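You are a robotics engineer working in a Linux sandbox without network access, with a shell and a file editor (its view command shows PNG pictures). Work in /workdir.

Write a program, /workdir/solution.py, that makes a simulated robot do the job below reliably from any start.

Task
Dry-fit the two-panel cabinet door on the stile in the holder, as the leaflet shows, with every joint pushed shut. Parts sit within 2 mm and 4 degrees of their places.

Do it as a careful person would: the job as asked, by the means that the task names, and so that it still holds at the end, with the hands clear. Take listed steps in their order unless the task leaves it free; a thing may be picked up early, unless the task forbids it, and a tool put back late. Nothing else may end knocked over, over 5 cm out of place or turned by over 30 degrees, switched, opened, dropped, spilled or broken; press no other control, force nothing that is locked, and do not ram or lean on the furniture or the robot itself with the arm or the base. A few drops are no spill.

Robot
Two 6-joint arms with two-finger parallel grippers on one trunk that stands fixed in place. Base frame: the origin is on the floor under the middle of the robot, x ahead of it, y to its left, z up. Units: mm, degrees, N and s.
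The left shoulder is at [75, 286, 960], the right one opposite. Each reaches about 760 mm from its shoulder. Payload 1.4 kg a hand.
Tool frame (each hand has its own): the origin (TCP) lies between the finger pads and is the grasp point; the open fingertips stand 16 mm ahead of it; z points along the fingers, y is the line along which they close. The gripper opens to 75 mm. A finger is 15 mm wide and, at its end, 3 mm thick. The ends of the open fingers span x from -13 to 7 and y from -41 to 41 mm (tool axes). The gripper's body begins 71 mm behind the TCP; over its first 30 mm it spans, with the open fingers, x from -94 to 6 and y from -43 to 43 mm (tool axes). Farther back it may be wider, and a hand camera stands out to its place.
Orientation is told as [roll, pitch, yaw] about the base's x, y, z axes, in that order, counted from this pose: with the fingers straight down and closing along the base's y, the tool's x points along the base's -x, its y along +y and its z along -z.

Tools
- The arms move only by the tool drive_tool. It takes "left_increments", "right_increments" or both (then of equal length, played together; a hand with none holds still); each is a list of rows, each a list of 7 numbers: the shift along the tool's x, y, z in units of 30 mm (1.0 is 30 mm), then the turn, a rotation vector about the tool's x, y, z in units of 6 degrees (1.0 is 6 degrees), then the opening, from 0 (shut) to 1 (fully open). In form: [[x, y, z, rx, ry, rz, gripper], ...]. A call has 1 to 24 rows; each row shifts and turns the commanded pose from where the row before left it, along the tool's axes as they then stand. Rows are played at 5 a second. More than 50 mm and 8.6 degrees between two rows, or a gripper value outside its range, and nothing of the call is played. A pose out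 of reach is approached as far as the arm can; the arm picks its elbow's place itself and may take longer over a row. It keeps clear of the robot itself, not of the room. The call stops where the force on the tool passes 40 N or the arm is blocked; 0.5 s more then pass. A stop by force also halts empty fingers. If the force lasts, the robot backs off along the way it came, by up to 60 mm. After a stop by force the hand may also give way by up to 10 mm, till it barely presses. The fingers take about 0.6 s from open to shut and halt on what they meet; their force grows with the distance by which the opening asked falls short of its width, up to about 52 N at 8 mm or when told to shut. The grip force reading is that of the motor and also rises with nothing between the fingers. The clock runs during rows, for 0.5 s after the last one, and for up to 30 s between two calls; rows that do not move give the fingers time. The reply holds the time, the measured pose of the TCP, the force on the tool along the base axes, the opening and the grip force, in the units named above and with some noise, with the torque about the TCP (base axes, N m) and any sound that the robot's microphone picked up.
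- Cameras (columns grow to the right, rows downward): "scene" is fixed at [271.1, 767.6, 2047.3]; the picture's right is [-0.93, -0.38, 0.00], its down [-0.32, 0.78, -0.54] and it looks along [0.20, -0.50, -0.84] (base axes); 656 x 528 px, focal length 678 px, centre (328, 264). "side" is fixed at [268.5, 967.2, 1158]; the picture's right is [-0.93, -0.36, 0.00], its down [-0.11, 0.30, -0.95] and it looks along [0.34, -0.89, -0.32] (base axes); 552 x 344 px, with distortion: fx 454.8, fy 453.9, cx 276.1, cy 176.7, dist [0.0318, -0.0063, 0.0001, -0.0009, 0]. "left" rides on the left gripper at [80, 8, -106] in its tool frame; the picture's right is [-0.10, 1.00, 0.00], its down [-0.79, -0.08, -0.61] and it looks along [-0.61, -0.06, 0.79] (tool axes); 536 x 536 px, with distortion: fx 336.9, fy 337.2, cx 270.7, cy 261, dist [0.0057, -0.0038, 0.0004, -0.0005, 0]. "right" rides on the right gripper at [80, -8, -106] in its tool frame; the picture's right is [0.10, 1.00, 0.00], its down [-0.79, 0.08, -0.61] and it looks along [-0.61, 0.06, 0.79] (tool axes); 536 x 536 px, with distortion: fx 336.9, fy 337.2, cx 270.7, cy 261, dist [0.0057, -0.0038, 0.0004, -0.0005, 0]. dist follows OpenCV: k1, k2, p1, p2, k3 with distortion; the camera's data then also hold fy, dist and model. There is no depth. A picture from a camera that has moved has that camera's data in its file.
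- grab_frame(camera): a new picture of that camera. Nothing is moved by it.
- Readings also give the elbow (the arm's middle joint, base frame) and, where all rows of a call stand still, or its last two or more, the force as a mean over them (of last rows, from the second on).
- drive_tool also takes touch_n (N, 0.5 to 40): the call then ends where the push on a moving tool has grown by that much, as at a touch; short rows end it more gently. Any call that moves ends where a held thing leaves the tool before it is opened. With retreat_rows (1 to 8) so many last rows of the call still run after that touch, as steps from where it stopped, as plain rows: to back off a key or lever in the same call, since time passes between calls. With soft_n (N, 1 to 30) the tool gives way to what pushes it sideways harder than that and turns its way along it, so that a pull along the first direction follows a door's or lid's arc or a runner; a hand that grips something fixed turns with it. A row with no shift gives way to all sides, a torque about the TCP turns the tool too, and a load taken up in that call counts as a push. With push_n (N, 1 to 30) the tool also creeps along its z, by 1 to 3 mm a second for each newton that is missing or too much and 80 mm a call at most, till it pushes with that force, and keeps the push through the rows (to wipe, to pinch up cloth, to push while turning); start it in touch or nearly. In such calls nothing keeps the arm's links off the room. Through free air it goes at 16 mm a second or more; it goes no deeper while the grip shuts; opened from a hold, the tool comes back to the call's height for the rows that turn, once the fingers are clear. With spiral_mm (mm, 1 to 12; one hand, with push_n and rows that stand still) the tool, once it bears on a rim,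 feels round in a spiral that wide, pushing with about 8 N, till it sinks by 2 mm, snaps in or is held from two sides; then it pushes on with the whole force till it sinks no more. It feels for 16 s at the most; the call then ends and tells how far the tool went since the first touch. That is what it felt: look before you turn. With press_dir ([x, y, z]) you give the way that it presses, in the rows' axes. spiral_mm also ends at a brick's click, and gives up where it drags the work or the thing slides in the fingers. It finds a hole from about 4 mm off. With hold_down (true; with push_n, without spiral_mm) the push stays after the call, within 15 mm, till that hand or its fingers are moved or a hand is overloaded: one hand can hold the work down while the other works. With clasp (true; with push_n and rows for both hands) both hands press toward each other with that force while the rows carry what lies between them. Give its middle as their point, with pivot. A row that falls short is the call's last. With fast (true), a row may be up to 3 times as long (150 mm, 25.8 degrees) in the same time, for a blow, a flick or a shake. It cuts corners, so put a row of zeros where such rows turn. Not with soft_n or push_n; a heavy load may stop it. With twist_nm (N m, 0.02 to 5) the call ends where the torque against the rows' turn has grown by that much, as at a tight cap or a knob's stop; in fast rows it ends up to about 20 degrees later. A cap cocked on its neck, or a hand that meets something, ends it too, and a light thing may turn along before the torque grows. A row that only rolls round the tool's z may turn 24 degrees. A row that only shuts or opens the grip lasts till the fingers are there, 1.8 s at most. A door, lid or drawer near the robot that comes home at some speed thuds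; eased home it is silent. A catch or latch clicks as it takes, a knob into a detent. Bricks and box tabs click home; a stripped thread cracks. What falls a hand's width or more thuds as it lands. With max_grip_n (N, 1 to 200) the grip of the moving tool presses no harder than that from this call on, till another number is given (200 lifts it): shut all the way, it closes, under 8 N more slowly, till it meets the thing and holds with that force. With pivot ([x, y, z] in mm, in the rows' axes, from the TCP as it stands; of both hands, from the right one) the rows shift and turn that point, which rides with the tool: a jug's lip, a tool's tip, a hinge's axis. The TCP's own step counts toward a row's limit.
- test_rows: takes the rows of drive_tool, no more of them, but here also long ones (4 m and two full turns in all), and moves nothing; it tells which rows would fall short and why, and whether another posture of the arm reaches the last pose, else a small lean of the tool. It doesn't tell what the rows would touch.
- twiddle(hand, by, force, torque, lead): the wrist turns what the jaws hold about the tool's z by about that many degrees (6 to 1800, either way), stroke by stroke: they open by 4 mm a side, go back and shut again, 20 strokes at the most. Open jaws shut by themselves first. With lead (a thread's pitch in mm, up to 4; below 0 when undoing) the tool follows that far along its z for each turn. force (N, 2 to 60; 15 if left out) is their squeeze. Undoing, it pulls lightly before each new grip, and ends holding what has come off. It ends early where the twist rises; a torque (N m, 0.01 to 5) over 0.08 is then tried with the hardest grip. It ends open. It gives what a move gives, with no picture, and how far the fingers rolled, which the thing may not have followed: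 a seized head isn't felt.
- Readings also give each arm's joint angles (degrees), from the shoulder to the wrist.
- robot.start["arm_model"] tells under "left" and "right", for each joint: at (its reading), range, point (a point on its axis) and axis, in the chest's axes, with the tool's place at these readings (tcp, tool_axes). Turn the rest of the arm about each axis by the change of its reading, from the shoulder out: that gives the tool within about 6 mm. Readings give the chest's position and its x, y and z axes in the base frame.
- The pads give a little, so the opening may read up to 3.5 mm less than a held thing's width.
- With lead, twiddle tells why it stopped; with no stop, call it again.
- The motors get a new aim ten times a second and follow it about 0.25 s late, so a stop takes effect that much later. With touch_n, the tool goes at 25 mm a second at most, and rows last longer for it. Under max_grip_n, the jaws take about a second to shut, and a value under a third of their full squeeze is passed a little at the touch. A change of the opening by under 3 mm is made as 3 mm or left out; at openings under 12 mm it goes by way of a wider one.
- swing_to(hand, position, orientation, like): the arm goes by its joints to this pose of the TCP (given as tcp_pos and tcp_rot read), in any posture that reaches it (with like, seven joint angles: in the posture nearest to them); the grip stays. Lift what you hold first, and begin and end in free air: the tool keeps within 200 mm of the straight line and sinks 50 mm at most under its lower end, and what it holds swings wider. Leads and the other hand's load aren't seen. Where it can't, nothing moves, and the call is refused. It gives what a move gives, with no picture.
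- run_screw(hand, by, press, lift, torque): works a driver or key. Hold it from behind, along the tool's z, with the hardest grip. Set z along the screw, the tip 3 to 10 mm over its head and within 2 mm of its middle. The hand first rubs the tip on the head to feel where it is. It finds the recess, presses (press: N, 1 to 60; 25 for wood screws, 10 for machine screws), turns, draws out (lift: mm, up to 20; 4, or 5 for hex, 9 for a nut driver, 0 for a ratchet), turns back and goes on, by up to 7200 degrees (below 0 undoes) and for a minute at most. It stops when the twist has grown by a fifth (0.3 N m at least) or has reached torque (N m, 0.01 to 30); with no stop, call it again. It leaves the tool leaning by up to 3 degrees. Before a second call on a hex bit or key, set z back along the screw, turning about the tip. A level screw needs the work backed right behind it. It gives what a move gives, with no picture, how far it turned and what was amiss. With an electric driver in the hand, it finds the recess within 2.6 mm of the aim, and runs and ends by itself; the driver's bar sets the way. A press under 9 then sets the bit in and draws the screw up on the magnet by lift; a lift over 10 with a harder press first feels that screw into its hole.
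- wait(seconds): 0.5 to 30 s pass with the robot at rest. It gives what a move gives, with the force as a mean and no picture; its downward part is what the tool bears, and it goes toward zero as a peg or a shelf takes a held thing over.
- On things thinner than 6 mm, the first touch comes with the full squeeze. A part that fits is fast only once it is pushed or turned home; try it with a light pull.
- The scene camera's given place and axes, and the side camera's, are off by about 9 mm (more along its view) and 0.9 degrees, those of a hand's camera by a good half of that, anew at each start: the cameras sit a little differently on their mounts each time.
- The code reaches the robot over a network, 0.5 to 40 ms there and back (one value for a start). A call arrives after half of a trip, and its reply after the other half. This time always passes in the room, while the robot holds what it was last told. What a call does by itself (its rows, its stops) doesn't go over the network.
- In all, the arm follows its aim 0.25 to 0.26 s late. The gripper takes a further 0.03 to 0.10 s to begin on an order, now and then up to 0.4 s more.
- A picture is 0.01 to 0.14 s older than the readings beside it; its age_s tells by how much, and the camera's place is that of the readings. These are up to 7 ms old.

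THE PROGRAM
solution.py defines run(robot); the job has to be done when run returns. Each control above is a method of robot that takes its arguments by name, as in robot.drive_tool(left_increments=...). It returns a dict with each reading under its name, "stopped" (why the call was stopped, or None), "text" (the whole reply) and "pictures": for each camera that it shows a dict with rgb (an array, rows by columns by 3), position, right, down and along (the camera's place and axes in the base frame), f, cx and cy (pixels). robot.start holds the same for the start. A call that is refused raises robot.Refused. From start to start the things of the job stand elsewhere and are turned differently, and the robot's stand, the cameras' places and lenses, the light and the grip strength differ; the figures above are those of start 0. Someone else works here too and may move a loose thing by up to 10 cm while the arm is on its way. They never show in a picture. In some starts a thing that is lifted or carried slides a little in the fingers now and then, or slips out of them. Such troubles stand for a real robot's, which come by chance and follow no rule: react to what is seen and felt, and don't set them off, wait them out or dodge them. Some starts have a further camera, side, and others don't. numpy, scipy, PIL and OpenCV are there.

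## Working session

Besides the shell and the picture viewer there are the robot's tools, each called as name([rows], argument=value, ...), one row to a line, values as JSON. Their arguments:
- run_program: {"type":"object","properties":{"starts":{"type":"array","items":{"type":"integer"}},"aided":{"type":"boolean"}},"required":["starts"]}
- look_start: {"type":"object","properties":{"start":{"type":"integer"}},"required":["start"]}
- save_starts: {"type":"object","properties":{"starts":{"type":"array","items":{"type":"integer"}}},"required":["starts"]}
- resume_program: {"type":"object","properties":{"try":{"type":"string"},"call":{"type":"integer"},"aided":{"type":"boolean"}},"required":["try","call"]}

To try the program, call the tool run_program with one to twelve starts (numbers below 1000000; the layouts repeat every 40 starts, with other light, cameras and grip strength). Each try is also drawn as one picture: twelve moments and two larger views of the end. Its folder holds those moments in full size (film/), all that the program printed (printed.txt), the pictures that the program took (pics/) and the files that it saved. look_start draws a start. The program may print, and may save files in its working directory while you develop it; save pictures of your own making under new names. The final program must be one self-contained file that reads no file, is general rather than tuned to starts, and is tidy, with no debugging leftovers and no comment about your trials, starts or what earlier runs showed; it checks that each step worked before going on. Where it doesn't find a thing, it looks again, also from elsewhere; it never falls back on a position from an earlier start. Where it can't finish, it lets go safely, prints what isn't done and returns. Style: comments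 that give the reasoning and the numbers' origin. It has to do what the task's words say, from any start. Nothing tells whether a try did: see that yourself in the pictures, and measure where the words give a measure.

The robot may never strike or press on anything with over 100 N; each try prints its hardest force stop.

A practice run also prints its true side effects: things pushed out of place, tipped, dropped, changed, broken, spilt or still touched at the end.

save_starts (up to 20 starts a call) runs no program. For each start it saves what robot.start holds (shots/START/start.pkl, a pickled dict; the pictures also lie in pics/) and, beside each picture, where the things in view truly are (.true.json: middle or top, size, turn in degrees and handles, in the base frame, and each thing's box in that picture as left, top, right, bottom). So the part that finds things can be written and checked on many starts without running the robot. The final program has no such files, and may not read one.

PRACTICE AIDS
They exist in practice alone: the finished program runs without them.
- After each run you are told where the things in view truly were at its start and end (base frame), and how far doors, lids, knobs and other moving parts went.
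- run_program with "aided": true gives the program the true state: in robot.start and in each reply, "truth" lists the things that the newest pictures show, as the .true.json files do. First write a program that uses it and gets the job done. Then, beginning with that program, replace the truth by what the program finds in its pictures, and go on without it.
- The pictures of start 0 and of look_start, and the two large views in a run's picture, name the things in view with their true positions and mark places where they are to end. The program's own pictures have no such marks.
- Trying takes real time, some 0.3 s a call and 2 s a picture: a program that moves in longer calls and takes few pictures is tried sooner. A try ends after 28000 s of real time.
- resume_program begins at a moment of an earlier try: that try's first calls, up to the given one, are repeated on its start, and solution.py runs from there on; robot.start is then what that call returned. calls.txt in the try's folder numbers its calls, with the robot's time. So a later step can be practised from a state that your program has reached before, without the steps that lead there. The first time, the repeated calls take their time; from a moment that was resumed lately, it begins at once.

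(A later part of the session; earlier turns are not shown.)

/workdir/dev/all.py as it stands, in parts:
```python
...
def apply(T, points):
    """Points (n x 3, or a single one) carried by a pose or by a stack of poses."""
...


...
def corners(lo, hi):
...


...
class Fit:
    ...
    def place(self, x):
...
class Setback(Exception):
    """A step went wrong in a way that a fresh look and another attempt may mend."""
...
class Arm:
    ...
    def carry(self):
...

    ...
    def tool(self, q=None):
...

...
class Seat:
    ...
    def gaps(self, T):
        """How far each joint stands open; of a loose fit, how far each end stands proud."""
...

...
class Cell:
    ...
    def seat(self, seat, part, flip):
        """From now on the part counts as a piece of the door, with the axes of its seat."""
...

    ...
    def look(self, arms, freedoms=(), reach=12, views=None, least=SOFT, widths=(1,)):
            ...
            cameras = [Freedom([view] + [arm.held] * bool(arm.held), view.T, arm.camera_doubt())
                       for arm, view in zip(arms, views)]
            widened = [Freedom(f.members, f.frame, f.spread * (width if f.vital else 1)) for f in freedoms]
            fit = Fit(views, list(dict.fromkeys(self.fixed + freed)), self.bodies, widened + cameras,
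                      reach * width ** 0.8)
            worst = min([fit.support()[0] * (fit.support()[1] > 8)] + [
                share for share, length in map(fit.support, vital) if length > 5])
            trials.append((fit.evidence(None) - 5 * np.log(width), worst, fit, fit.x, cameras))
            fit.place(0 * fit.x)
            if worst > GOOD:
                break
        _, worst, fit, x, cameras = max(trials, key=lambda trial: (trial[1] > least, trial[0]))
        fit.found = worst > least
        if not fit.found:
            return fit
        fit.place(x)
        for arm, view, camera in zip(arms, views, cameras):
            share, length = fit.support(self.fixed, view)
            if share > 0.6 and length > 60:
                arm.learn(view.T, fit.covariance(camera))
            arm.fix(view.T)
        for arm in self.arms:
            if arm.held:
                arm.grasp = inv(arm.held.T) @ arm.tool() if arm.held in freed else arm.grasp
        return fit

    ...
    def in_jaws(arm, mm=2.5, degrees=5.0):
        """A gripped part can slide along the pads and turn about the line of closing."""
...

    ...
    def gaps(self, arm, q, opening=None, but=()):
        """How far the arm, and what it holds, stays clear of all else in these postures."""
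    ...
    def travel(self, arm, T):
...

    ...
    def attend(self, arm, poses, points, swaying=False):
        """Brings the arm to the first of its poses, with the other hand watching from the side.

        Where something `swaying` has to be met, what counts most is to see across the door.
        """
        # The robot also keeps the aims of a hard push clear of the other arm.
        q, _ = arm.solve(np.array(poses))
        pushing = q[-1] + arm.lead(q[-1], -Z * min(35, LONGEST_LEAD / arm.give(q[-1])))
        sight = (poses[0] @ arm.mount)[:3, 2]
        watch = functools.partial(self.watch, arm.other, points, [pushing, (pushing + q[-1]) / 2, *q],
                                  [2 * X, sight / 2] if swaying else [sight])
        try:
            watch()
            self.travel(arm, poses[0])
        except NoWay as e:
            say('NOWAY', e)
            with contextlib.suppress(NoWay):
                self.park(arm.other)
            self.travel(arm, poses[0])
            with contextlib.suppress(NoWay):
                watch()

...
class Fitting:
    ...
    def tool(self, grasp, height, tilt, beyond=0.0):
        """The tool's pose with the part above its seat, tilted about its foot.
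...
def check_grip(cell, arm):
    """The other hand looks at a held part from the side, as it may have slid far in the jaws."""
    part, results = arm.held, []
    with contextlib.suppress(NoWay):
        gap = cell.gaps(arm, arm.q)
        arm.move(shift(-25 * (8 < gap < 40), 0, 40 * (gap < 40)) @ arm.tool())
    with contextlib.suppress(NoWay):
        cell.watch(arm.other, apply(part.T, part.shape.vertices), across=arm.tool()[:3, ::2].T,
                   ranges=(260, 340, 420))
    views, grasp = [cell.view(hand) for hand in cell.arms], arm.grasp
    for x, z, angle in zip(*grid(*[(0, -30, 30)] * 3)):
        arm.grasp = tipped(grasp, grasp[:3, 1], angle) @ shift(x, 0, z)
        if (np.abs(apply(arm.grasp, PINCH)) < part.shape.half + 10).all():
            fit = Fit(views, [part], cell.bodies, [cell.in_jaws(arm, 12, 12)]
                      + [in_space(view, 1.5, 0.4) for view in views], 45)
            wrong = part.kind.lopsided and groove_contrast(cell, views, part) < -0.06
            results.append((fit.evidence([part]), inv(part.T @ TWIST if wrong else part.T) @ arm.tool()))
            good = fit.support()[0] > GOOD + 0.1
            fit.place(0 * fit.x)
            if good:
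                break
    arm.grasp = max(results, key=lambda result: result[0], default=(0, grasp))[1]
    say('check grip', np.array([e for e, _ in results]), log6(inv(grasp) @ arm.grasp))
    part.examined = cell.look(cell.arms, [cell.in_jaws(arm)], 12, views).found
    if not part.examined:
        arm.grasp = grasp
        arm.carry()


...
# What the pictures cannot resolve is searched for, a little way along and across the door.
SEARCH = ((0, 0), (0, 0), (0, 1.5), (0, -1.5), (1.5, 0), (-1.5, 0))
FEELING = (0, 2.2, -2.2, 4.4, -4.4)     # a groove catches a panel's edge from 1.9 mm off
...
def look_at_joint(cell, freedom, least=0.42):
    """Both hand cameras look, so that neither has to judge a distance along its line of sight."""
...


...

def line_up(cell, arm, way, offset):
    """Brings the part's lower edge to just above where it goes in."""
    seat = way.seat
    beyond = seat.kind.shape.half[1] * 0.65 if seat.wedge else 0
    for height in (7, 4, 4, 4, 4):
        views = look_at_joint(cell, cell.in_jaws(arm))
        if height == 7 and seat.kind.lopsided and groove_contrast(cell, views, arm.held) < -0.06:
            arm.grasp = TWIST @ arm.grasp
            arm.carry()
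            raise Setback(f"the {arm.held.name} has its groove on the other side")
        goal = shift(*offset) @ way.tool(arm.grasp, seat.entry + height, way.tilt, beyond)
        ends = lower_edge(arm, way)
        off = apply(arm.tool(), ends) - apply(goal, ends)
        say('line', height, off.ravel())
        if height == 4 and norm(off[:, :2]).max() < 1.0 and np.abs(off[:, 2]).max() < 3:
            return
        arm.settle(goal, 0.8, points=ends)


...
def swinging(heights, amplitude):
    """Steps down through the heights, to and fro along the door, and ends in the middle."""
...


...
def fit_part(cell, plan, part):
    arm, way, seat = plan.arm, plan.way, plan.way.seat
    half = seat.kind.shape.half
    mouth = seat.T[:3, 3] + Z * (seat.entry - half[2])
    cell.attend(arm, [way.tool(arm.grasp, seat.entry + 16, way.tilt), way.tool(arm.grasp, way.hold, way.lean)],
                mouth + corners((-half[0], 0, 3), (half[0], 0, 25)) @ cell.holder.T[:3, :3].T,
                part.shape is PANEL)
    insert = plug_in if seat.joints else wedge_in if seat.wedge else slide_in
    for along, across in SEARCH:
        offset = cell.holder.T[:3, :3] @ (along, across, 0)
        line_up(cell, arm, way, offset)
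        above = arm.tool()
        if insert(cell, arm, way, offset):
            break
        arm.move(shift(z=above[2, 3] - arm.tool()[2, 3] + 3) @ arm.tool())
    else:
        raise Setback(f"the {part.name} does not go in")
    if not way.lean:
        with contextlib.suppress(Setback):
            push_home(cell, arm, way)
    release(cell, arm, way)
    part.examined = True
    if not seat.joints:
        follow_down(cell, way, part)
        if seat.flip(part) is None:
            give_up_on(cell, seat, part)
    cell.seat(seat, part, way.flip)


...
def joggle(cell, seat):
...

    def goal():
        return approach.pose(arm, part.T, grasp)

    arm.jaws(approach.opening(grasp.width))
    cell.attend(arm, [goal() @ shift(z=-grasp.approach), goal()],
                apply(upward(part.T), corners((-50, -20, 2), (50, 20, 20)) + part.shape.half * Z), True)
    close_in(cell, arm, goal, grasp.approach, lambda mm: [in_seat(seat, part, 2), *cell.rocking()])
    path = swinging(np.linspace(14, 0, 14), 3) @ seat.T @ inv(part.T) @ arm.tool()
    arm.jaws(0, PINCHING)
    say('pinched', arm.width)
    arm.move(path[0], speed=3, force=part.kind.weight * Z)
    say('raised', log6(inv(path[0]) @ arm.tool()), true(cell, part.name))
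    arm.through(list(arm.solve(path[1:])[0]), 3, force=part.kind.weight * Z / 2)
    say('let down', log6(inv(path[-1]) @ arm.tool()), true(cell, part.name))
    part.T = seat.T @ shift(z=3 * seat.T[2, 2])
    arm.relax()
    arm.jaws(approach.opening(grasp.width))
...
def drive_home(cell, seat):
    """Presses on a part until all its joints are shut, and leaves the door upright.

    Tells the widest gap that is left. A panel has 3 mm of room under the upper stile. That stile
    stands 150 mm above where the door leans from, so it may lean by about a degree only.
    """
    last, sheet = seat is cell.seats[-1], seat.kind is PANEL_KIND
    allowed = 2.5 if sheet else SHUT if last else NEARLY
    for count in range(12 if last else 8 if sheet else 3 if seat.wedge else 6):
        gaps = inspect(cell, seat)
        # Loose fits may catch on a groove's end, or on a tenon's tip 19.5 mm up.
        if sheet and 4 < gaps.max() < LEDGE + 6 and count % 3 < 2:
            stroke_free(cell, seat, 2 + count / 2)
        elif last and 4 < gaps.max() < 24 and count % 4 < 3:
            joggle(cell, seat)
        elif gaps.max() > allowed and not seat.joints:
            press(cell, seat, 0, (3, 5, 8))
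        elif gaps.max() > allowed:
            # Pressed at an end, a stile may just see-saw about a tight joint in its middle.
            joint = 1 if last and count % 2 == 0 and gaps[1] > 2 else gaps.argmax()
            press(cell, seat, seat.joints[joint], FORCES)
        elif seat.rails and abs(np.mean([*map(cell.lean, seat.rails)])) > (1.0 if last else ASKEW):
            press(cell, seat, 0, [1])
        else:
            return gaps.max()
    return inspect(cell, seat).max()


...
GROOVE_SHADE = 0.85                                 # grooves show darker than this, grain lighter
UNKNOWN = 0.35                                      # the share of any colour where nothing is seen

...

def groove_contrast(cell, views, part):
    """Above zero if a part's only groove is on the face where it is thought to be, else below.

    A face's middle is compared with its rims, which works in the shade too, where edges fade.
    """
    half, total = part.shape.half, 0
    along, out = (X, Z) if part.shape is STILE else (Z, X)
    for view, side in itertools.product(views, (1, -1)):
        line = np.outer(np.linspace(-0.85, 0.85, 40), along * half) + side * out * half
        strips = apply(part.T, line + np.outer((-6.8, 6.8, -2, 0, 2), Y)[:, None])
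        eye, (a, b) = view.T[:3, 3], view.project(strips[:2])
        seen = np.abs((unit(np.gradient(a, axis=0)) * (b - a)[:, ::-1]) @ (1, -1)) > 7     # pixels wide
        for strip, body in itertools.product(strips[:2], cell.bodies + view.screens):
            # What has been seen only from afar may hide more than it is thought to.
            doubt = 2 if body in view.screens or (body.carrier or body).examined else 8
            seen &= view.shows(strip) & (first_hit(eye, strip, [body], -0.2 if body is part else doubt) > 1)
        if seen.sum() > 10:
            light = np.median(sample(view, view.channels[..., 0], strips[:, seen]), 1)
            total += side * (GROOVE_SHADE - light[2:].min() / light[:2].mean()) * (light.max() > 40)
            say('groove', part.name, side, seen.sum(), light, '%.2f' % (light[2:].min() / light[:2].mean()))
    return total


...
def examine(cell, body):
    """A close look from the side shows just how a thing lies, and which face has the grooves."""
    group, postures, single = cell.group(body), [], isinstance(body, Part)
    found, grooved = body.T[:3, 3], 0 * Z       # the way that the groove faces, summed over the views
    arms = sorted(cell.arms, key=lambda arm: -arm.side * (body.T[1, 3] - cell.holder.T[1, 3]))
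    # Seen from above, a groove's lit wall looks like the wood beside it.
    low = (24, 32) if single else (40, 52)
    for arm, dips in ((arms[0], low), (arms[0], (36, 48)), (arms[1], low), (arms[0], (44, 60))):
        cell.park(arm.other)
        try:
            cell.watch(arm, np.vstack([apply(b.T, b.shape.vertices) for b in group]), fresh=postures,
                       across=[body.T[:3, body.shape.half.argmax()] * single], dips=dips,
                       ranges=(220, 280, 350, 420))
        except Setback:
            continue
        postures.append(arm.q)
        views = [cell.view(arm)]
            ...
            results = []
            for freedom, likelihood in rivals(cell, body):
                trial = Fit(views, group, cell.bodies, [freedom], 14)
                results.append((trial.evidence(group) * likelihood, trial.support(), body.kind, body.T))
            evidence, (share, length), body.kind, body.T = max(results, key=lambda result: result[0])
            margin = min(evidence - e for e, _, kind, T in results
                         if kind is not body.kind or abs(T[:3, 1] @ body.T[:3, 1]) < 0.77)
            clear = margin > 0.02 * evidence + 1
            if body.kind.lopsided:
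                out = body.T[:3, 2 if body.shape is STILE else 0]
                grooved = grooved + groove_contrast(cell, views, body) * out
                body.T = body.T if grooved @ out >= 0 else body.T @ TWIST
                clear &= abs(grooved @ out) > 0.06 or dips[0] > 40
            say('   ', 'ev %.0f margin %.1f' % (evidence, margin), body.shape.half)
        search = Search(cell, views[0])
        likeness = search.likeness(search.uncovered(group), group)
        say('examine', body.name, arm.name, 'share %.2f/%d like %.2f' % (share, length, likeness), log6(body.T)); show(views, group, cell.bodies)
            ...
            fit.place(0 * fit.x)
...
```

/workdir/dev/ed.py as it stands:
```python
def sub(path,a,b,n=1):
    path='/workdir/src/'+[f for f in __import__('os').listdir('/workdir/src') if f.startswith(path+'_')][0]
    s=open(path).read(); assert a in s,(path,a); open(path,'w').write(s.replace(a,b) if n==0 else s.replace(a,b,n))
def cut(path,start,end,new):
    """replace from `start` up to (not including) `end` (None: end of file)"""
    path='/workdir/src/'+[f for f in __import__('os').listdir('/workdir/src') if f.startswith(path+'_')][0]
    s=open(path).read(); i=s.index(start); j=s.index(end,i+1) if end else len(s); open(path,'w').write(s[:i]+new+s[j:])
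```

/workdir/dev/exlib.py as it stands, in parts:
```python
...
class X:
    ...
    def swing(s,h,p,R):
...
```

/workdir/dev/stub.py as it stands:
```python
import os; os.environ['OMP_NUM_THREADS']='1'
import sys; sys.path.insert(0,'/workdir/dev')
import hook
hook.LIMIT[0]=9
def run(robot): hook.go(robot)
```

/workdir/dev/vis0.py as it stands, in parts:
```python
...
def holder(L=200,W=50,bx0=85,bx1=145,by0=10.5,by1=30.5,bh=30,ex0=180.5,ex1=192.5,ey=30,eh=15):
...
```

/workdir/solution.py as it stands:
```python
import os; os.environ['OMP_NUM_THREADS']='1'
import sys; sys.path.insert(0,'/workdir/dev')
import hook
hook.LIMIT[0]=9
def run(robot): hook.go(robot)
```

```bash
cd /workdir; PYTHONPATH=dev python3 - <<'E'
from ed import *
sub('k','''            total += side * (GROOVE_SHADE - light[2:].min() / light[:2].mean()) * (light.max() > 40)
''','''            contrast = (GROOVE_SHADE - light[2:].min() / light[:2].mean()) * (light.max() > 40)
            # From over 45 degrees aside only a groove's wall shows, which may be lit like the face.
            sight = np.abs(apply(inv(part.T), eye))
            total += side * contrast * (contrast > 0 or (sight - half) @ out > sight[1])
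''')
sub('k','''    # Seen from above, a groove's lit wall looks like the wood beside it.
    low = (24, 32) if single else (40, 52)
    for arm, dips in ((arms[0], low), (arms[0], (36, 48)), (arms[1], low), (arms[0], (44, 60))):
''','''    low = (24, 32) if single else (40, 52)
    for arm, dips in ((arms[0], low), (arms[1], low), (arms[0], (36, 48)), (arms[0], (44, 60))):
''')
sub('k','''            if body.kind.lopsided:
                out = body.T[:3, 2 if body.shape is STILE else 0]
                grooved = grooved + groove_contrast(cell, views, body) * out
                body.T = body.T if grooved @ out >= 0 else body.T @ TWIST
                clear &= abs(grooved @ out) > 0.06 or dips[0] > 40
''','')
sub('k','''            fit.place(0 * fit.x)
        elif clear:
            body.examined = True
''','''            fit.place(0 * fit.x)
            continue
        if single and body.kind.lopsided:
            out = body.T[:3, :3] @ groove_axes(body)[1]
            grooved = grooved + groove_contrast(cell, views, body) * out
            body.T = body.T if grooved @ out >= 0 else body.T @ TWIST
            clear &= abs(grooved @ out) > PLAIN_TO_SEE or dips is not low
        if clear:
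            body.examined = True
''')
sub('k','''    along, out = (X, Z) if part.shape is STILE else (Z, X)
''','''    along, out = groove_axes(part)
''')
sub('k','''def groove_contrast(''','''def groove_axes(part):
    """The way that a stile's or an end rail's groove runs, and the way that it faces."""
    return (X, Z) if part.shape is STILE else (Z, X)


def groove_contrast(''')
sub('k','''UNKNOWN = 0.35 ''','''PLAIN_TO_SEE = 0.06                                 # less contrast than this tells nothing
UNKNOWN = 0.35 ''')
sub('i','groove_contrast(cell, views, part) < -0.06','groove_contrast(cell, views, part) < -PLAIN_TO_SEE')
sub('j','''        views = look_at_joint(cell, cell.in_jaws(arm))
        if height == 7 and seat.kind.lopsided and groove_contrast(cell, views, arm.held) < -0.06:
            arm.grasp = TWIST @ arm.grasp
            arm.carry()
            raise Setback(f"the {arm.held.name} has its groove on the other side")
''','''        look_at_joint(cell, cell.in_jaws(arm))
''')
sub('j','''def line_up(''','''def check_groove(cell, arm, watch):
    """On the bench a groove may have been out of sight; if it is here too, the other hand goes round."""
    part = arm.held
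    contrast = groove_contrast(cell, look_at_joint(cell, cell.in_jaws(arm)), part)
    if abs(contrast) < PLAIN_TO_SEE:
        with contextlib.suppress(Setback):
            cell.watch(arm.other, apply(part.T, part.shape.vertices),
                       across=2 * np.array([groove_axes(part)[0], Y]) @ part.T[:3, :3].T)
            contrast = groove_contrast(cell, look_at_joint(cell, cell.in_jaws(arm)), part)
        say('went round', contrast)
        watch()
    if contrast < -PLAIN_TO_SEE:
        arm.grasp = TWIST @ arm.grasp
        arm.carry()
        raise Setback(f"the {part.name} has its groove on the other side")


def line_up(''')
sub('j','''    cell.attend(arm, [way.tool(arm.grasp, seat.entry + 16, way.tilt), way.tool(arm.grasp, way.hold, way.lean)],
                mouth + corners((-half[0], 0, 3), (half[0], 0, 25)) @ cell.holder.T[:3, :3].T,
                part.shape is PANEL)
    insert = plug_in if seat.joints else wedge_in if seat.wedge else slide_in
    for along, across in SEARCH:
''','''    poses = [way.tool(arm.grasp, seat.entry + 16, way.tilt), way.tool(arm.grasp, way.hold, way.lean)]
    points = mouth + corners((-half[0], 0, 3), (half[0], 0, 25)) @ cell.holder.T[:3, :3].T
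    watch = cell.attend(arm, poses, points, part.shape is PANEL)
    if part.kind.lopsided:
        check_groove(cell, arm, watch)
    insert = plug_in if seat.joints else wedge_in if seat.wedge else slide_in
    for count, (along, across) in enumerate(SEARCH):
        # The holding hand's camera may show nothing but the part; then it takes two views from the other.
        if count in (2, 5) and part.shape is not PANEL:
            say('new view')
            watch(across=[2 * (arm.other.tool() @ arm.other.mount)[:3, 2]], fresh=[arm.other.q])
''')
sub('j','SEARCH = ((0, 0), (0, 0), (0, 1.5)','SEARCH = ((0, 0), (0, 0), (0, 0), (0, 1.5)')
sub('g','''        Where something `swaying` has to be met, what counts most is to see across the door.
        """
''','''        Where something `swaying` has to be met, what counts most is to see across the door.
        Returns a function that sends the other hand to watch again, if it finds a way.
        """
''')
sub('g','''        watch = functools.partial(self.watch, arm.other, points, [pushing, (pushing + q[-1]) / 2, *q],
                                  [2 * X, sight / 2] if swaying else [sight])
        try:
''','''        watch = functools.partial(self.watch, arm.other, points, [pushing, (pushing + q[-1]) / 2, *q],
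                                  across=[2 * X, sight / 2] if swaying else [sight])

        def watch_again(**wishes):
            with contextlib.suppress(NoWay):
                watch(**wishes)

        try:
''')
sub('g','''            self.travel(arm, poses[0])
            with contextlib.suppress(NoWay):
                watch()
''','''            self.travel(arm, poses[0])
            watch_again()
        return watch_again
''')
sub('j','''    path = swinging(np.linspace(14, 0, 14), 3) @ seat.T @ inv(part.T) @ arm.tool()
''','''    # The arm's give and friction swallow most of a swing.
    path = (swinging(14 * np.linspace(1, 0, 16) ** 2, np.linspace(2.5, 7.5, 16))
            @ seat.T @ inv(part.T) @ arm.tool())
''')
sub('j','''count % 4 < 3:
            joggle''','''count % 5 < 4:
            joggle''')
sub('j','''            joint = 1 if last and count % 2 == 0 and gaps[1] > 2 else gaps.argmax()
''','''            joint = 1 if last and gaps[1] > 2 and (count % 2 == 0 or gaps.max() > 4) else gaps.argmax()
''')
E
grep -n "look_at_joint\|\.locate(" src/*.py | head -30; cd dev; python3 t42.py 2>&1 | tail -5; python3 build.py /tmp/b.py | tail -8
```

```text
src/i_skills.py:59:        cell.locate([arm], freedoms(mm), reach, least)
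src/j_fitting.py:22:def look_at_joint(cell, freedom, least=0.42):
src/j_fitting.py:25:    return cell.locate(cell.arms, [freedom] + (cell.rocking() if standing else []), 16, least)
src/j_fitting.py:37:    contrast = groove_contrast(cell, look_at_joint(cell, cell.in_jaws(arm)), part)
src/j_fitting.py:42:            contrast = groove_contrast(cell, look_at_joint(cell, cell.in_jaws(arm)), part)
src/j_fitting.py:56:        look_at_joint(cell, cell.in_jaws(arm))
src/j_fitting.py:68:    look_at_joint(cell, cell.in_jaws(arm))
src/j_fitting.py:270:        look_at_joint(cell, cell.in_jaws(arm, 3))
src/j_fitting.py:422:        look_at_joint(cell, in_seat(seat, part, mm))
src/j_fitting.py:546:            look_at_joint(cell, in_seat(seat, part, 1.2 if part.shape is PANEL else 2.5),
entered [ -1.    0.4 131.4  -1.    0.4 131.4] [ 0.8  0.1 -0.3] [0. 0.]
entered [ -0.   -0.3 125.3   0.   -0.3 125.3] [ 0.8  0.1 -0.3] [4.5 4.5]
sunk in 6.0 14 125.29547013476072 [ 0. -0. -0.  0. -0.  0.]
True
stood up 5 14.812020869447434 [-0.  0.  0.  0. -0. -0.] 11.778997598264084
undefined set()
unused set()
  unused in plan_drag {'cost'}
3309 lines; long: 30
```

```bash
cd /workdir; cp dev/stub.py solution.py; cp -r src /tmp/src_054
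```

```text
(no output)
```

run_program(starts=[1000,1001,1006,1014,1017,1025,1034,1035,1037,1038,1016,1023], aided=false)

```text
start 1000: the program ran to its end; ended at 1550 s after 945 calls; force stops 0; side effects: none; picture: runs/054_start1000/film.png
truly, at the start (base frame, mm): door stile middle [437.0, -79.0, 750.0], turned -94.0 degrees; narrow rail middle [562.0, 185.0, 750.0], turned -91.0 degrees; wide rail middle [493.0, 270.0, 750.0], turned -96.0 degrees; narrow rail middle [495.0, 394.0, 750.0], turned -75.0 degrees; beech tenon middle [421.0, -368.0, 765.0], turned -87.0 degrees; beech tenon middle [424.0, -433.0, 765.0], turned -87.0 degrees; beech tenon middle [471.0, -365.0, 765.0], turned -87.0 degrees; beech tenon middle [474.0, -431.0, 765.0], turned -87.0 degrees; beech tenon middle [521.0, -363.0, 765.0], turned -87.0 degrees; beech tenon middle [524.0, -429.0, 765.0], turned -87.0 degrees; door panel middle [760.0, -313.0, 818.0], turned -86.0 degrees; door panel middle [816.0, -308.0, 818.0], turned -86.0 degrees; door stile middle [666.0, -74.0, 774.0], turned 38.0 degrees; tenon block middle [472.0, -398.0, 749.0], turned -87.0 degrees
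truly, at the end (base frame, mm): door stile middle [647.0, -60.0, 949.0], turned -90.0 degrees; narrow rail middle [647.0, -217.0, 862.0], turned 90.0 degrees; wide rail middle [647.0, -60.0, 862.0], turned -90.0 degrees; narrow rail middle [647.0, 98.0, 862.0], turned -90.0 degrees; door panel middle [647.0, -140.0, 861.0], turned -90.0 degrees; door panel middle [647.0, 21.0, 861.0], turned -90.0 degrees; door stile middle [647.0, -60.0, 774.0], turned 90.0 degrees
The door is together.
calls 945 1577s

start 1001: the program ran to its end; ended at 1731 s after 1012 calls; force stops 0; side effects: none; picture: runs/054_start1001/film.png
truly, at the start (base frame, mm): door stile middle [409.0, -6.0, 750.0], turned -82.0 degrees; narrow rail middle [456.0, 224.0, 750.0], turned -83.0 degrees; wide rail middle [544.0, 320.0, 750.0], turned -101.0 degrees; narrow rail middle [488.0, 429.0, 750.0], turned -86.0 degrees; beech tenon middle [404.0, -233.0, 765.0], turned -95.0 degrees; beech tenon middle [399.0, -299.0, 765.0], turned -95.0 degrees; beech tenon middle [454.0, -238.0, 765.0], turned -95.0 degrees; beech tenon middle [448.0, -303.0, 765.0], turned -95.0 degrees; beech tenon middle [504.0, -242.0, 765.0], turned -95.0 degrees; beech tenon middle [498.0, -308.0, 765.0], turned -95.0 degrees; door panel middle [587.0, -354.0, 818.0], turned -90.0 degrees; door panel middle [643.0, -354.0, 818.0], turned -90.0 degrees; door stile middle [695.0, -37.0, 762.0], turned -91.0 degrees; tenon block middle [451.0, -270.0, 749.0], turned -95.0 degrees
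truly, at the end (base frame, mm): door stile middle [597.0, -10.0, 949.0], turned -90.0 degrees; narrow rail middle [598.0, 148.0, 862.0], turned -89.0 degrees; wide rail middle [598.0, -10.0, 862.0], turned -90.0 degrees; narrow rail middle [597.0, -168.0, 862.0], turned 90.0 degrees; beech tenon middle [597.0, -10.0, 797.0], turned -90.0 degrees; beech tenon middle [598.0, 148.0, 797.0], turned -89.0 degrees; beech tenon middle [598.0, 148.0, 926.0], turned -90.0 degrees; beech tenon middle [597.0, -168.0, 798.0], turned -90.0 degrees; beech tenon middle [597.0, -168.0, 927.0], turned -90.0 degrees; beech tenon middle [598.0, -11.0, 927.0], turned -90.0 degrees; door panel middle [597.0, -91.0, 861.0], turned -90.0 degrees; door panel middle [598.0, 72.0, 861.0], turned 90.0 degrees; door stile middle [597.0, -10.0, 774.0], turned -90.0 degrees
The door is together.
calls 1012 1868s

start 1006: the program ran to its end; ended at 1871 s after 1097 calls; force stops 0; side effects: none; picture: runs/054_start1006/film.png
truly, at the start (base frame, mm): door stile middle [440.0, 58.0, 750.0], turned -93.0 degrees; narrow rail middle [480.0, 320.0, 750.0], turned -78.0 degrees; wide rail middle [510.0, 423.0, 750.0], turned -84.0 degrees; narrow rail middle [502.0, 500.0, 750.0], turned -94.0 degrees; beech tenon middle [431.0, -222.0, 765.0], turned -85.0 degrees; beech tenon middle [437.0, -288.0, 765.0], turned -85.0 degrees; beech tenon middle [481.0, -218.0, 765.0], turned -85.0 degrees; beech tenon middle [487.0, -284.0, 765.0], turned -85.0 degrees; beech tenon middle [531.0, -214.0, 765.0], turned -85.0 degrees; beech tenon middle [537.0, -280.0, 765.0], turned -85.0 degrees; door panel middle [661.0, -270.0, 818.0], turned -90.0 degrees; door panel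 middle [717.0, -270.0, 818.0], turned -90.0 degrees; door stile middle [719.0, 164.0, 762.0], turned 88.0 degrees; tenon block middle [484.0, -251.0, 749.0], turned -85.0 degrees
truly, at the end (base frame, mm): door stile middle [647.0, 90.0, 950.0], turned -90.0 degrees; narrow rail middle [647.0, -68.0, 862.0], turned 89.0 degrees; wide rail middle [647.0, 90.0, 862.0], turned -90.0 degrees; narrow rail middle [647.0, 247.0, 862.0], turned -90.0 degrees; beech tenon middle [647.0, 247.0, 797.0], turned 90.0 degrees; beech tenon middle [647.0, 90.0, 797.0], turned 90.0 degrees; beech tenon middle [647.0, -68.0, 797.0], turned -90.0 degrees; beech tenon middle [648.0, 248.0, 926.0], turned -91.0 degrees; beech tenon middle [647.0, 90.0, 926.0], turned 89.0 degrees; door panel middle [647.0, 172.0, 861.0], turned -90.0 degrees; door panel middle [647.0, 9.0, 861.0], turned -90.0 degrees; door stile middle [647.0, 90.0, 774.0], turned 90.0 degrees
The door is together.
calls 1097 2132s

start 1014: the program ran to its end; ended at 3071 s after 1535 calls; force stops 0; side effects: none; picture: runs/054_start1014/film.png
truly, at the start (base frame, mm): door stile middle [539.0, 69.0, 750.0], turned -88.0 degrees; narrow rail middle [472.0, 319.0, 750.0], turned -71.0 degrees; wide rail middle [522.0, 420.0, 750.0], turned -94.0 degrees; narrow rail middle [628.0, 565.0, 750.0], turned -115.0 degrees; beech tenon middle [455.0, -188.0, 765.0], turned -106.0 degrees; beech tenon middle [438.0, -252.0, 765.0], turned -106.0 degrees; beech tenon middle [504.0, -202.0, 765.0], turned -106.0 degrees; beech tenon middle [486.0, -265.0, 765.0], turned -106.0 degrees; beech tenon middle [552.0, -215.0, 765.0], turned -106.0 degrees; beech tenon middle [534.0, -279.0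, 765.0], turned -106.0 degrees; door panel middle [625.0, -224.0, 818.0], turned -82.0 degrees; door panel middle [680.0, -216.0, 818.0], turned -82.0 degrees; door stile middle [806.0, -200.0, 762.0], turned 75.0 degrees; tenon block middle [495.0, -234.0, 749.0], turned -106.0 degrees
truly, at the end (base frame, mm): door stile middle [647.0, 90.0, 774.0], turned 90.0 degrees; narrow rail middle [647.0, 248.0, 862.0], turned -89.0 degrees; wide rail middle [648.0, 91.0, 862.0], turned -90.0 degrees; narrow rail middle [648.0, -67.0, 862.0], turned 89.0 degrees; beech tenon middle [648.0, 91.0, 797.0], turned -89.0 degrees; beech tenon middle [647.0, 248.0, 797.0], turned 91.0 degrees; beech tenon middle [647.0, 249.0, 927.0], turned -89.0 degrees; beech tenon middle [647.0, -67.0, 796.0], turned -91.0 degrees; beech tenon middle [648.0, -68.0, 927.0], turned -91.0 degrees; beech tenon middle [648.0, 91.0, 927.0], turned -89.0 degrees; door panel middle [648.0, 172.0, 861.0], turned 90.0 degrees; door panel middle [648.0, 10.0, 861.0], turned -90.0 degrees; door stile middle [742.0, -182.0, 764.0], turned 54.0 degrees; panel stand middle [629.0, -227.0, 753.0], turned -126.0 degrees; tenon block middle [481.0, -224.0, 749.0], turned -104.0 degrees; lid middle [987.0, -400.0, 913.0], turned -78.0 degrees
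EXC
calls 1535 2915s

start 1017: the program ran to its end; ended at 2667 s after 1278 calls; force stops 0; side effects: none; picture: runs/054_start1017/film.png
truly, at the start (base frame, mm): door stile middle [499.0, 83.0, 750.0], turned -98.0 degrees; narrow rail middle [516.0, 341.0, 750.0], turned -89.0 degrees; wide rail middle [510.0, 415.0, 750.0], turned -93.0 degrees; narrow rail middle [573.0, 519.0, 750.0], turned -79.0 degrees; beech tenon middle [456.0, -181.0, 765.0], turned -85.0 degrees; beech tenon middle [462.0, -247.0, 765.0], turned -85.0 degrees; beech tenon middle [506.0, -177.0, 765.0], turned -85.0 degrees; beech tenon middle [512.0, -242.0, 765.0], turned -85.0 degrees; beech tenon middle [556.0, -172.0, 765.0], turned -85.0 degrees; beech tenon middle [561.0, -238.0, 765.0], turned -85.0 degrees; door panel middle [715.0, -245.0, 818.0], turned -83.0 degrees; door panel middle [770.0, -238.0, 818.0], turned -83.0 degrees; door stile middle [647.0, 90.0, 774.0], turned -90.0 degrees; tenon block middle [509.0, -210.0, 749.0], turned -85.0 degrees
truly, at the end (base frame, mm): door stile middle [499.0, 83.0, 750.0], turned -98.0 degrees; narrow rail middle [654.0, 247.0, 863.0], turned -90.0 degrees; wide rail middle [655.0, 91.0, 863.0], turned -90.0 degrees; narrow rail middle [607.0, -163.0, 757.0], turned -160.0 degrees; beech tenon middle [647.0, 248.0, 797.0], turned -90.0 degrees; beech tenon middle [647.0, -68.0, 797.0], turned -91.0 degrees; beech tenon middle [511.0, -243.0, 765.0], turned -85.0 degrees; beech tenon middle [556.0, -173.0, 765.0], turned -85.0 degrees; beech tenon middle [561.0, -238.0, 765.0], turned -85.0 degrees; door panel middle [654.0, 172.0, 861.0], turned -90.0 degrees; door panel middle [654.0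, 9.0, 861.0], turned -90.0 degrees; door stile middle [647.0, 90.0, 774.0], turned -90.0 degrees; tenon block middle [509.0, -210.0, 749.0], turned -85.0 degrees; panel stand middle [732.0, -199.0, 753.0], turned -127.0 degrees
EXC
calls 1278 2317s

start 1025: the program ran to its end; ended at 1733 s after 991 calls; force stops 0; side effects: none; picture: runs/054_start1025/film.png
truly, at the start (base frame, mm): door stile middle [419.0, 37.0, 750.0], turned -89.0 degrees; narrow rail middle [505.0, 281.0, 750.0], turned -77.0 degrees; wide rail middle [545.0, 384.0, 750.0], turned -96.0 degrees; narrow rail middle [537.0, 508.0, 750.0], turned -84.0 degrees; beech tenon middle [456.0, -244.0, 765.0], turned -97.0 degrees; beech tenon middle [448.0, -309.0, 765.0], turned -97.0 degrees; beech tenon middle [506.0, -250.0, 765.0], turned -97.0 degrees; beech tenon middle [498.0, -315.0, 765.0], turned -97.0 degrees; beech tenon middle [556.0, -256.0, 765.0], turned -97.0 degrees; beech tenon middle [548.0, -322.0, 765.0], turned -97.0 degrees; door panel middle [646.0, -312.0, 818.0], turned -63.0 degrees; door panel middle [696.0, -286.0, 818.0], turned -63.0 degrees; door stile middle [677.0, 176.0, 750.0], turned -93.0 degrees; tenon block middle [502.0, -283.0, 749.0], turned -97.0 degrees
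truly, at the end (base frame, mm): door stile middle [597.0, 41.0, 950.0], turned -90.0 degrees; narrow rail middle [597.0, 199.0, 862.0], turned -89.0 degrees; wide rail middle [597.0, 41.0, 862.0], turned -90.0 degrees; narrow rail middle [597.0, -116.0, 862.0], turned 90.0 degrees; beech tenon middle [597.0, 199.0, 928.0], turned -89.0 degrees; beech tenon middle [597.0, -117.0, 797.0], turned -89.0 degrees; beech tenon middle [597.0, -117.0, 927.0], turned -89.0 degrees; beech tenon middle [597.0, 42.0, 927.0], turned -91.0 degrees; door panel middle [597.0, 123.0, 861.0], turned -90.0 degrees; door panel middle [597.0, -40.0, 861.0], turned 90.0 degrees; door stile middle [597.0, 41.0, 774.0], turned -90.0 degrees
The door is together.
calls 991 1802s

start 1034: the program ran to its end; ended at 1395 s after 831 calls; force stops 0; side effects: none; picture: runs/054_start1034/film.png
truly, at the start (base frame, mm): door stile middle [438.0, 46.0, 750.0], turned -89.0 degrees; narrow rail middle [484.0, 294.0, 750.0], turned -86.0 degrees; wide rail middle [428.0, 379.0, 750.0], turned -98.0 degrees; narrow rail middle [546.0, 493.0, 750.0], turned -83.0 degrees; beech tenon middle [363.0, -279.0, 765.0], turned -69.0 degrees; beech tenon middle [387.0, -340.0, 765.0], turned -69.0 degrees; beech tenon middle [409.0, -261.0, 765.0], turned -69.0 degrees; beech tenon middle [433.0, -322.0, 765.0], turned -69.0 degrees; beech tenon middle [456.0, -243.0, 765.0], turned -69.0 degrees; beech tenon middle [480.0, -304.0, 765.0], turned -69.0 degrees; door panel middle [581.0, -335.0, 818.0], turned -58.0 degrees; door panel middle [629.0, -305.0, 818.0], turned -58.0 degrees; door stile middle [631.0, 14.0, 750.0], turned -95.0 degrees; tenon block middle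 [421.0, -291.0, 749.0], turned -69.0 degrees; panel stand middle [607.0, -318.0, 753.0], turned -58.0 degrees
truly, at the end (base frame, mm): door stile middle [547.0, 41.0, 949.0], turned -90.0 degrees; narrow rail middle [547.0, 199.0, 862.0], turned -90.0 degrees; wide rail middle [547.0, 41.0, 862.0], turned -91.0 degrees; narrow rail middle [548.0, -116.0, 862.0], turned 90.0 degrees; beech tenon middle [547.0, 199.0, 796.0], turned -90.0 degrees; beech tenon middle [547.0, 40.0, 798.0], turned -92.0 degrees; beech tenon middle [547.0, -116.0, 797.0], turned -90.0 degrees; beech tenon middle [547.0, 199.0, 927.0], turned -91.0 degrees; beech tenon middle [547.0, 41.0, 927.0], turned -91.0 degrees; beech tenon middle [547.0, -117.0, 927.0], turned -90.0 degrees; door panel middle [547.0, 123.0, 861.0], turned 90.0 degrees; door panel middle [547.0, -40.0, 861.0], turned 90.0 degrees; door stile middle [547.0, 41.0, 774.0], turned -90.0 degrees
The door is together.
calls 831 1481s

start 1035: the program ran to its end; ended at 1866 s after 1121 calls; force stops 0; side effects: none; picture: runs/054_start1035/film.png
truly, at the start (base frame, mm): door stile middle [490.0, -25.0, 750.0], turned -109.0 degrees; narrow rail middle [515.0, 221.0, 750.0], turned -75.0 degrees; wide rail middle [517.0, 330.0, 750.0], turned -94.0 degrees; narrow rail middle [531.0, 430.0, 750.0], turned -69.0 degrees; beech tenon middle [477.0, -350.0, 765.0], turned -70.0 degrees; beech tenon middle [499.0, -412.0, 765.0], turned -70.0 degrees; beech tenon middle [524.0, -333.0, 765.0], turned -70.0 degrees; beech tenon middle [546.0, -395.0, 765.0], turned -70.0 degrees; beech tenon middle [571.0, -315.0, 765.0], turned -70.0 degrees; beech tenon middle [593.0, -377.0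, 765.0], turned -70.0 degrees; door panel middle [672.0, -321.0, 818.0], turned -77.0 degrees; door panel middle [727.0, -309.0, 818.0], turned -77.0 degrees; door stile middle [647.0, -10.0, 774.0], turned -90.0 degrees; tenon block middle [535.0, -364.0, 749.0], turned -70.0 degrees
truly, at the end (base frame, mm): door stile middle [647.0, -10.0, 949.0], turned -90.0 degrees; narrow rail middle [647.0, -168.0, 862.0], turned 90.0 degrees; wide rail middle [647.0, -10.0, 862.0], turned -90.0 degrees; narrow rail middle [647.0, 148.0, 862.0], turned -90.0 degrees; beech tenon middle [647.0, 148.0, 798.0], turned 90.0 degrees; beech tenon middle [647.0, -168.0, 797.0], turned -90.0 degrees; beech tenon middle [647.0, -9.0, 927.0], turned -90.0 degrees; door panel middle [647.0, 72.0, 861.0], turned 90.0 degrees; door panel middle [647.0, -92.0, 861.0], turned 90.0 degrees; door stile middle [647.0, -10.0, 774.0], turned -90.0 degrees
The door is together.
calls 1121 1956s

start 1037: the program ran to its end; ended at 1710 s after 982 calls; force stops 0; side effects: none; picture: runs/054_start1037/film.png
truly, at the start (base frame, mm): door stile middle [462.0, 46.0, 750.0], turned -90.0 degrees; narrow rail middle [504.0, 326.0, 750.0], turned -83.0 degrees; wide rail middle [583.0, 428.0, 750.0], turned -81.0 degrees; narrow rail middle [573.0, 542.0, 750.0], turned -113.0 degrees; beech tenon middle [485.0, -201.0, 765.0], turned -113.0 degrees; beech tenon middle [460.0, -262.0, 765.0], turned -113.0 degrees; beech tenon middle [531.0, -220.0, 765.0], turned -113.0 degrees; beech tenon middle [506.0, -281.0, 765.0], turned -113.0 degrees; beech tenon middle [578.0, -240.0, 765.0], turned -113.0 degrees; beech tenon middle [552.0, -300.0, 765.0],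 turned -113.0 degrees; door panel middle [665.0, -288.0, 818.0], turned -70.0 degrees; door panel middle [718.0, -269.0, 818.0], turned -70.0 degrees; door stile middle [558.0, 81.0, 762.0], turned 85.0 degrees; tenon block middle [519.0, -251.0, 749.0], turned -113.0 degrees
truly, at the end (base frame, mm): door stile middle [647.0, 90.0, 950.0], turned -90.0 degrees; narrow rail middle [647.0, 248.0, 862.0], turned -89.0 degrees; wide rail middle [647.0, 90.0, 862.0], turned -90.0 degrees; narrow rail middle [647.0, -68.0, 862.0], turned 88.0 degrees; beech tenon middle [647.0, 91.0, 797.0], turned -90.0 degrees; beech tenon middle [647.0, 248.0, 796.0], turned -90.0 degrees; beech tenon middle [647.0, 248.0, 927.0], turned -89.0 degrees; beech tenon middle [647.0, -68.0, 797.0], turned -91.0 degrees; beech tenon middle [647.0, -68.0, 928.0], turned -90.0 degrees; beech tenon middle [647.0, 90.0, 927.0], turned -90.0 degrees; door panel middle [647.0, 172.0, 861.0], turned 90.0 degrees; door panel middle [647.0, 9.0, 861.0], turned 90.0 degrees; door stile middle [647.0, 90.0, 774.0], turned 90.0 degrees
The door is together.
calls 982 1771s

start 1038: the program ran to its end; ended at 1732 s after 1021 calls; force stops 0; side effects: none; picture: runs/054_start1038/film.png
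truly, at the start (base frame, mm): door stile middle [449.0, 53.0, 750.0], turned -84.0 degrees; narrow rail middle [502.0, 276.0, 750.0], turned -90.0 degrees; wide rail middle [485.0, 371.0, 750.0], turned -97.0 degrees; narrow rail middle [495.0, 497.0, 750.0], turned -55.0 degrees; beech tenon middle [450.0, -249.0, 765.0], turned -57.0 degrees; beech tenon middle [487.0, -304.0, 765.0], turned -57.0 degrees; beech tenon middle [492.0, -221.0, 765.0], turned -57.0 degrees; beech tenon middle [529.0, -276.0, 765.0], turned -57.0 degrees; beech tenon middle [534.0, -193.0, 765.0], turned -57.0 degrees; beech tenon middle [570.0, -248.0, 765.0], turned -57.0 degrees; door panel middle [729.0, -289.0, 818.0], turned -88.0 degrees; door panel middle [785.0, -286.0, 818.0], turned -88.0 degrees; door stile middle [700.0, 250.0, 762.0], turned 119.0 degrees; tenon block middle [510.0, -248.0, 749.0], turned -57.0 degrees
truly, at the end (base frame, mm): door stile middle [647.0, 40.0, 950.0], turned -90.0 degrees; narrow rail middle [647.0, -118.0, 862.0], turned 90.0 degrees; wide rail middle [647.0, 40.0, 862.0], turned -90.0 degrees; narrow rail middle [648.0, 197.0, 862.0], turned -89.0 degrees; door panel middle [648.0, 122.0, 861.0], turned -90.0 degrees; door panel middle [647.0, -42.0, 861.0], turned -90.0 degrees; door stile middle [647.0, 39.0, 774.0], turned 90.0 degrees
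The door is together.
calls 1021 1818s

start 1016: the program ran to its end; ended at 1650 s after 1011 calls; force stops 0; side effects: none; picture: runs/054_start1016/film.png
truly, at the start (base frame, mm): door stile middle [346.0, -47.0, 750.0], turned -82.0 degrees; narrow rail middle [345.0, 226.0, 750.0], turned -85.0 degrees; wide rail middle [431.0, 309.0, 750.0], turned -91.0 degrees; narrow rail middle [379.0, 412.0, 750.0], turned -83.0 degrees; beech tenon middle [360.0, -312.0, 765.0], turned -112.0 degrees; beech tenon middle [336.0, -374.0, 765.0], turned -112.0 degrees; beech tenon middle [407.0, -331.0, 765.0], turned -112.0 degrees; beech tenon middle [383.0, -392.0, 765.0], turned -112.0 degrees; beech tenon middle [453.0, -349.0, 765.0], turned -112.0 degrees; beech tenon middle [429.0, -410.0, 765.0], turned -112.0 degrees; door panel middle [585.0, -352.0, 818.0], turned -108.0 degrees; door panel middle [639.0, -369.0, 818.0], turned -108.0 degrees; door stile middle [564.0, 41.0, 762.0], turned -94.0 degrees; tenon block middle [395.0, -361.0, 749.0], turned -112.0 degrees
truly, at the end (base frame, mm): door stile middle [497.0, -10.0, 950.0], turned -90.0 degrees; narrow rail middle [497.0, 149.0, 862.0], turned -90.0 degrees; wide rail middle [497.0, -10.0, 862.0], turned -90.0 degrees; narrow rail middle [497.0, -167.0, 862.0], turned 90.0 degrees; beech tenon middle [497.0, -10.0, 797.0], turned -91.0 degrees; beech tenon middle [497.0, 148.0, 796.0], turned -90.0 degrees; beech tenon middle [497.0, 148.0, 927.0], turned -90.0 degrees; beech tenon middle [497.0, -168.0, 797.0], turned -90.0 degrees; beech tenon middle [497.0, -168.0, 927.0], turned -90.0 degrees; beech tenon middle [497.0, -10.0, 927.0], turned -90.0 degrees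; door panel middle [497.0, -91.0, 861.0], turned -90.0 degrees; door panel middle [497.0, 72.0, 861.0], turned -90.0 degrees; door stile middle [497.0, -10.0, 774.0], turned -90.0 degrees
The door is together.
calls 1011 1800s

start 1023: the program ran to its end; ended at 1493 s after 855 calls; force stops 0; side effects: none; picture: runs/054_start1023/film.png
truly, at the start (base frame, mm): door stile middle [400.0, -65.0, 750.0], turned -100.0 degrees; narrow rail middle [417.0, 200.0, 750.0], turned -108.0 degrees; wide rail middle [467.0, 289.0, 750.0], turned -89.0 degrees; narrow rail middle [442.0, 408.0, 750.0], turned -96.0 degrees; beech tenon middle [333.0, -325.0, 765.0], turned -74.0 degrees; beech tenon middle [351.0, -389.0, 765.0], turned -74.0 degrees; beech tenon middle [381.0, -312.0, 765.0], turned -74.0 degrees; beech tenon middle [399.0, -375.0, 765.0], turned -74.0 degrees; beech tenon middle [430.0, -298.0, 765.0], turned -74.0 degrees; beech tenon middle [447.0, -362.0, 765.0], turned -74.0 degrees; door panel middle [629.0, -396.0, 818.0], turned -73.0 degrees; door panel middle [682.0, -379.0, 818.0], turned -73.0 degrees; door stile middle [640.0, -93.0, 762.0], turned -98.0 degrees; tenon block middle [390.0, -343.0, 749.0], turned -74.0 degrees
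truly, at the end (base frame, mm): door stile middle [547.0, -59.0, 949.0], turned -90.0 degrees; narrow rail middle [547.0, 98.0, 862.0], turned -90.0 degrees; wide rail middle [547.0, -59.0, 862.0], turned -90.0 degrees; narrow rail middle [548.0, -217.0, 862.0], turned 90.0 degrees; beech tenon middle [547.0, 99.0, 797.0], turned -90.0 degrees; beech tenon middle [547.0, -59.0, 796.0], turned -90.0 degrees; beech tenon middle [547.0, -217.0, 797.0], turned -91.0 degrees; beech tenon middle [547.0, 98.0, 927.0], turned -91.0 degrees; beech tenon middle [548.0, -59.0, 926.0], turned -90.0 degrees; beech tenon middle [548.0, -217.0, 927.0], turned -90.0 degrees; door panel middle [547.0, -140.0, 861.0], turned 90.0 degrees; door panel middle [547.0, 22.0, 861.0], turned 90.0 degrees; door stile middle [547.0, -60.0, 774.0], turned -90.0 degrees
The door is together.
calls 855 1600s
```

```bash
cd /workdir; for s in 1000 1001 1006 1014 1017 1025 1034 1035 1037 1038 1016 1023; do echo "##### $s"; ./trc $s | grep "SETBACK\|===== .*stile\|Error\|joggle\|stroke free\|] rake \|went round\|new view" | cut -c1-110; done
```

```text
##### 1000
[59] ===== lower stile
[408] new view
[443] SETBACK the rail is not where it should be
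[535] SETBACK the jaws did not close on the panel
[867] ===== upper stile
[898] went round 0
[918] ===== upper stile
##### 1001
[57] ===== lower stile
[660] stroke free left 2.0 0.0 15.0 -45.0 0.0
[674] stroke free left 2.5 0.0 15.0 -45.0 0.0
[901] ===== upper stile
[927] went round 0
[962] joggle left 1.0 [-72.1 0. -15. 90. 0. 155.9] {'lean': 20, 'slant': 0, 'spare': 30.0, 'cost': 0.640000000
[984] ===== upper stile
##### 1006
[58] ===== lower stile
[859] ===== upper stile
[883] went round 0.13683045
[935] new view
[999] new view
[1034] SETBACK the stile does not go in
[1040] ===== upper stile
[1054] went round 0.12913263
[1070] ===== upper stile
##### 1014
[67] ===== lower stile
[362] SETBACK the rail is not where it should be
[521] SETBACK the rail is not where it should be
[559] SETBACK the rail is not where it should be
[631] SETBACK the rail is not where it should be
[670] SETBACK the rail is not where it should be
[709] new view
[923] stroke free left 2.0 0.0 15.0 -90.0 0.0
[937] stroke free left 2.5 0.0 15.0 -90.0 0.0
[977] stroke free left 3.5 0.0 15.0 -90.0 0.0
[977] SETBACK the right arm finds no clear way
[988] stroke free left 2.0 0.0 15.0 -90.0 0.0
[1004] stroke free left 2.5 0.0 15.0 -90.0 0.0
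[1214] ===== upper stile
[1220] rake 2.3 right 40 [799.4 -204.5 762.8 0.4 -0.2 -104.5] [759.4 -377.1 771.4 84.2 92.7 20.3] []
[1239] rake 0.5 right 0 [776. -201.6 762.7 0.1 -0.4 -111.5] [738.6 -358.9 786.5 111.2 75.7 35.3] []
[1256] rake 0.1 right 0 [745. -191.3 763.1 0. -0.3 -121.5] [679.2 -346. 788. 25.6 135. 18.3] []
[1351] SETBACK not found: stile
[1355] ===== upper stile
[1444] SETBACK not found: stile
[1448] ===== upper stile
[1535] SETBACK not found: stile
##### 1017
[55] ===== lower stile
[268] new view
[330] new view
[521] SETBACK the jaws did not close on the panel
[729] stroke free left 2.0 0.0 15.0 -90.0 0.0
[743] stroke free left 2.5 0.0 15.0 -90.0 0.0
[771] SETBACK the panel is not where it should be
[811] stroke free left 2.5 0.0 15.0 45.0 0.0
[845] SETBACK the panel is not where it should be
[863] SETBACK the panel is not where it should be
[874] stroke free left 2.0 0.0 15.0 45.0 0.048568090084536
[891] SETBACK the panel is not in its seat
[996] SETBACK not found: panel
[1081] SETBACK not found: panel
[1180] SETBACK not found: panel
[1278] SETBACK not found: panel
##### 1025
[56] ===== lower stile
[60] rake 0.3 left 0 [673.5 192.6 750.8 -67.7 71. -71.7] [720. 350.5 763.5 103.6 98.6 39.9] []
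[77] rake 0.1 left 0 [669.6 193.4 750.5 -72.7 63.3 -63.7] [683.9 356.8 764.4 100. 114.5 37.2] []
[94] rake -0.1 left 0 [679.5 197.2 750.6 -76.6 55.8 -55.9] [663.5 360.1 765.5 -126.7 92.2 -22.1] []
[109] rake -0.1 left 0 [700.1 211. 750.4 -82.9 40. -40.1] [627.4 359.3 761.6 -135.9 97.6 -12.9] []
[159] went round 0.50161743
[558] SETBACK the right arm finds no clear way
[931] ===== upper stile
[962] went round 0
[982] ===== upper stile
##### 1034
[65] ===== lower stile
[327] went round 0.54967666
[771] ===== upper stile
[800] went round 0
[823] ===== upper stile
##### 1035
[57] ===== lower stile
[420] SETBACK the jaws did not close on the panel
[678] stroke free left 2.0 0.0 15.0 -90.0 0.0
[879] ===== upper stile
[907] went round 0
[953] new view
[1037] new view
[1092] ===== upper stile
##### 1037
[67] ===== lower stile
[206] SETBACK the block is not where it should be
[907] ===== upper stile
[932] went round 0.13784784
[972] ===== upper stile
##### 1038
[66] ===== lower stile
[546] stroke free left 2.0 0.0 15.0 -45.0 0.0
[560] stroke free left 2.5 0.0 15.0 -45.0 0.0
[923] ===== upper stile
[948] went round 0
[995] ===== upper stile
##### 1016
[61] ===== lower stile
[843] ===== upper stile
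[884] went round 0
[927] joggle right 0.2 [7. 0. -20.1 0. -30. 0.] {'lean': 10, 'slant': 0, 'spare': 25.0, 'cost': 0.160000000000
[948] joggle right 0.2 [7. 0. -20.1 0. -30. 0.] {'lean': 10, 'slant': 0, 'spare': 25.0, 'cost': 0.160000000000
[965] joggle right 0.2 [7. 0. -20.1 0. -30. 0.] {'lean': 10, 'slant': 0, 'spare': 25.0, 'cost': 0.160000000000
[984] joggle right 0.2 [7. 0. -20.1 0. -30. 0.] {'lean': 10, 'slant': 0, 'spare': 25.0, 'cost': 0.160000000000
[1002] ===== upper stile
##### 1023
[57] ===== lower stile
[514] stroke free left 2.0 0.0 15.0 -45.0 0.0
[528] stroke free left 2.5 0.0 15.0 -45.0 0.0
[772] ===== upper stile
[796] went round 0
[832] ===== upper stile
```

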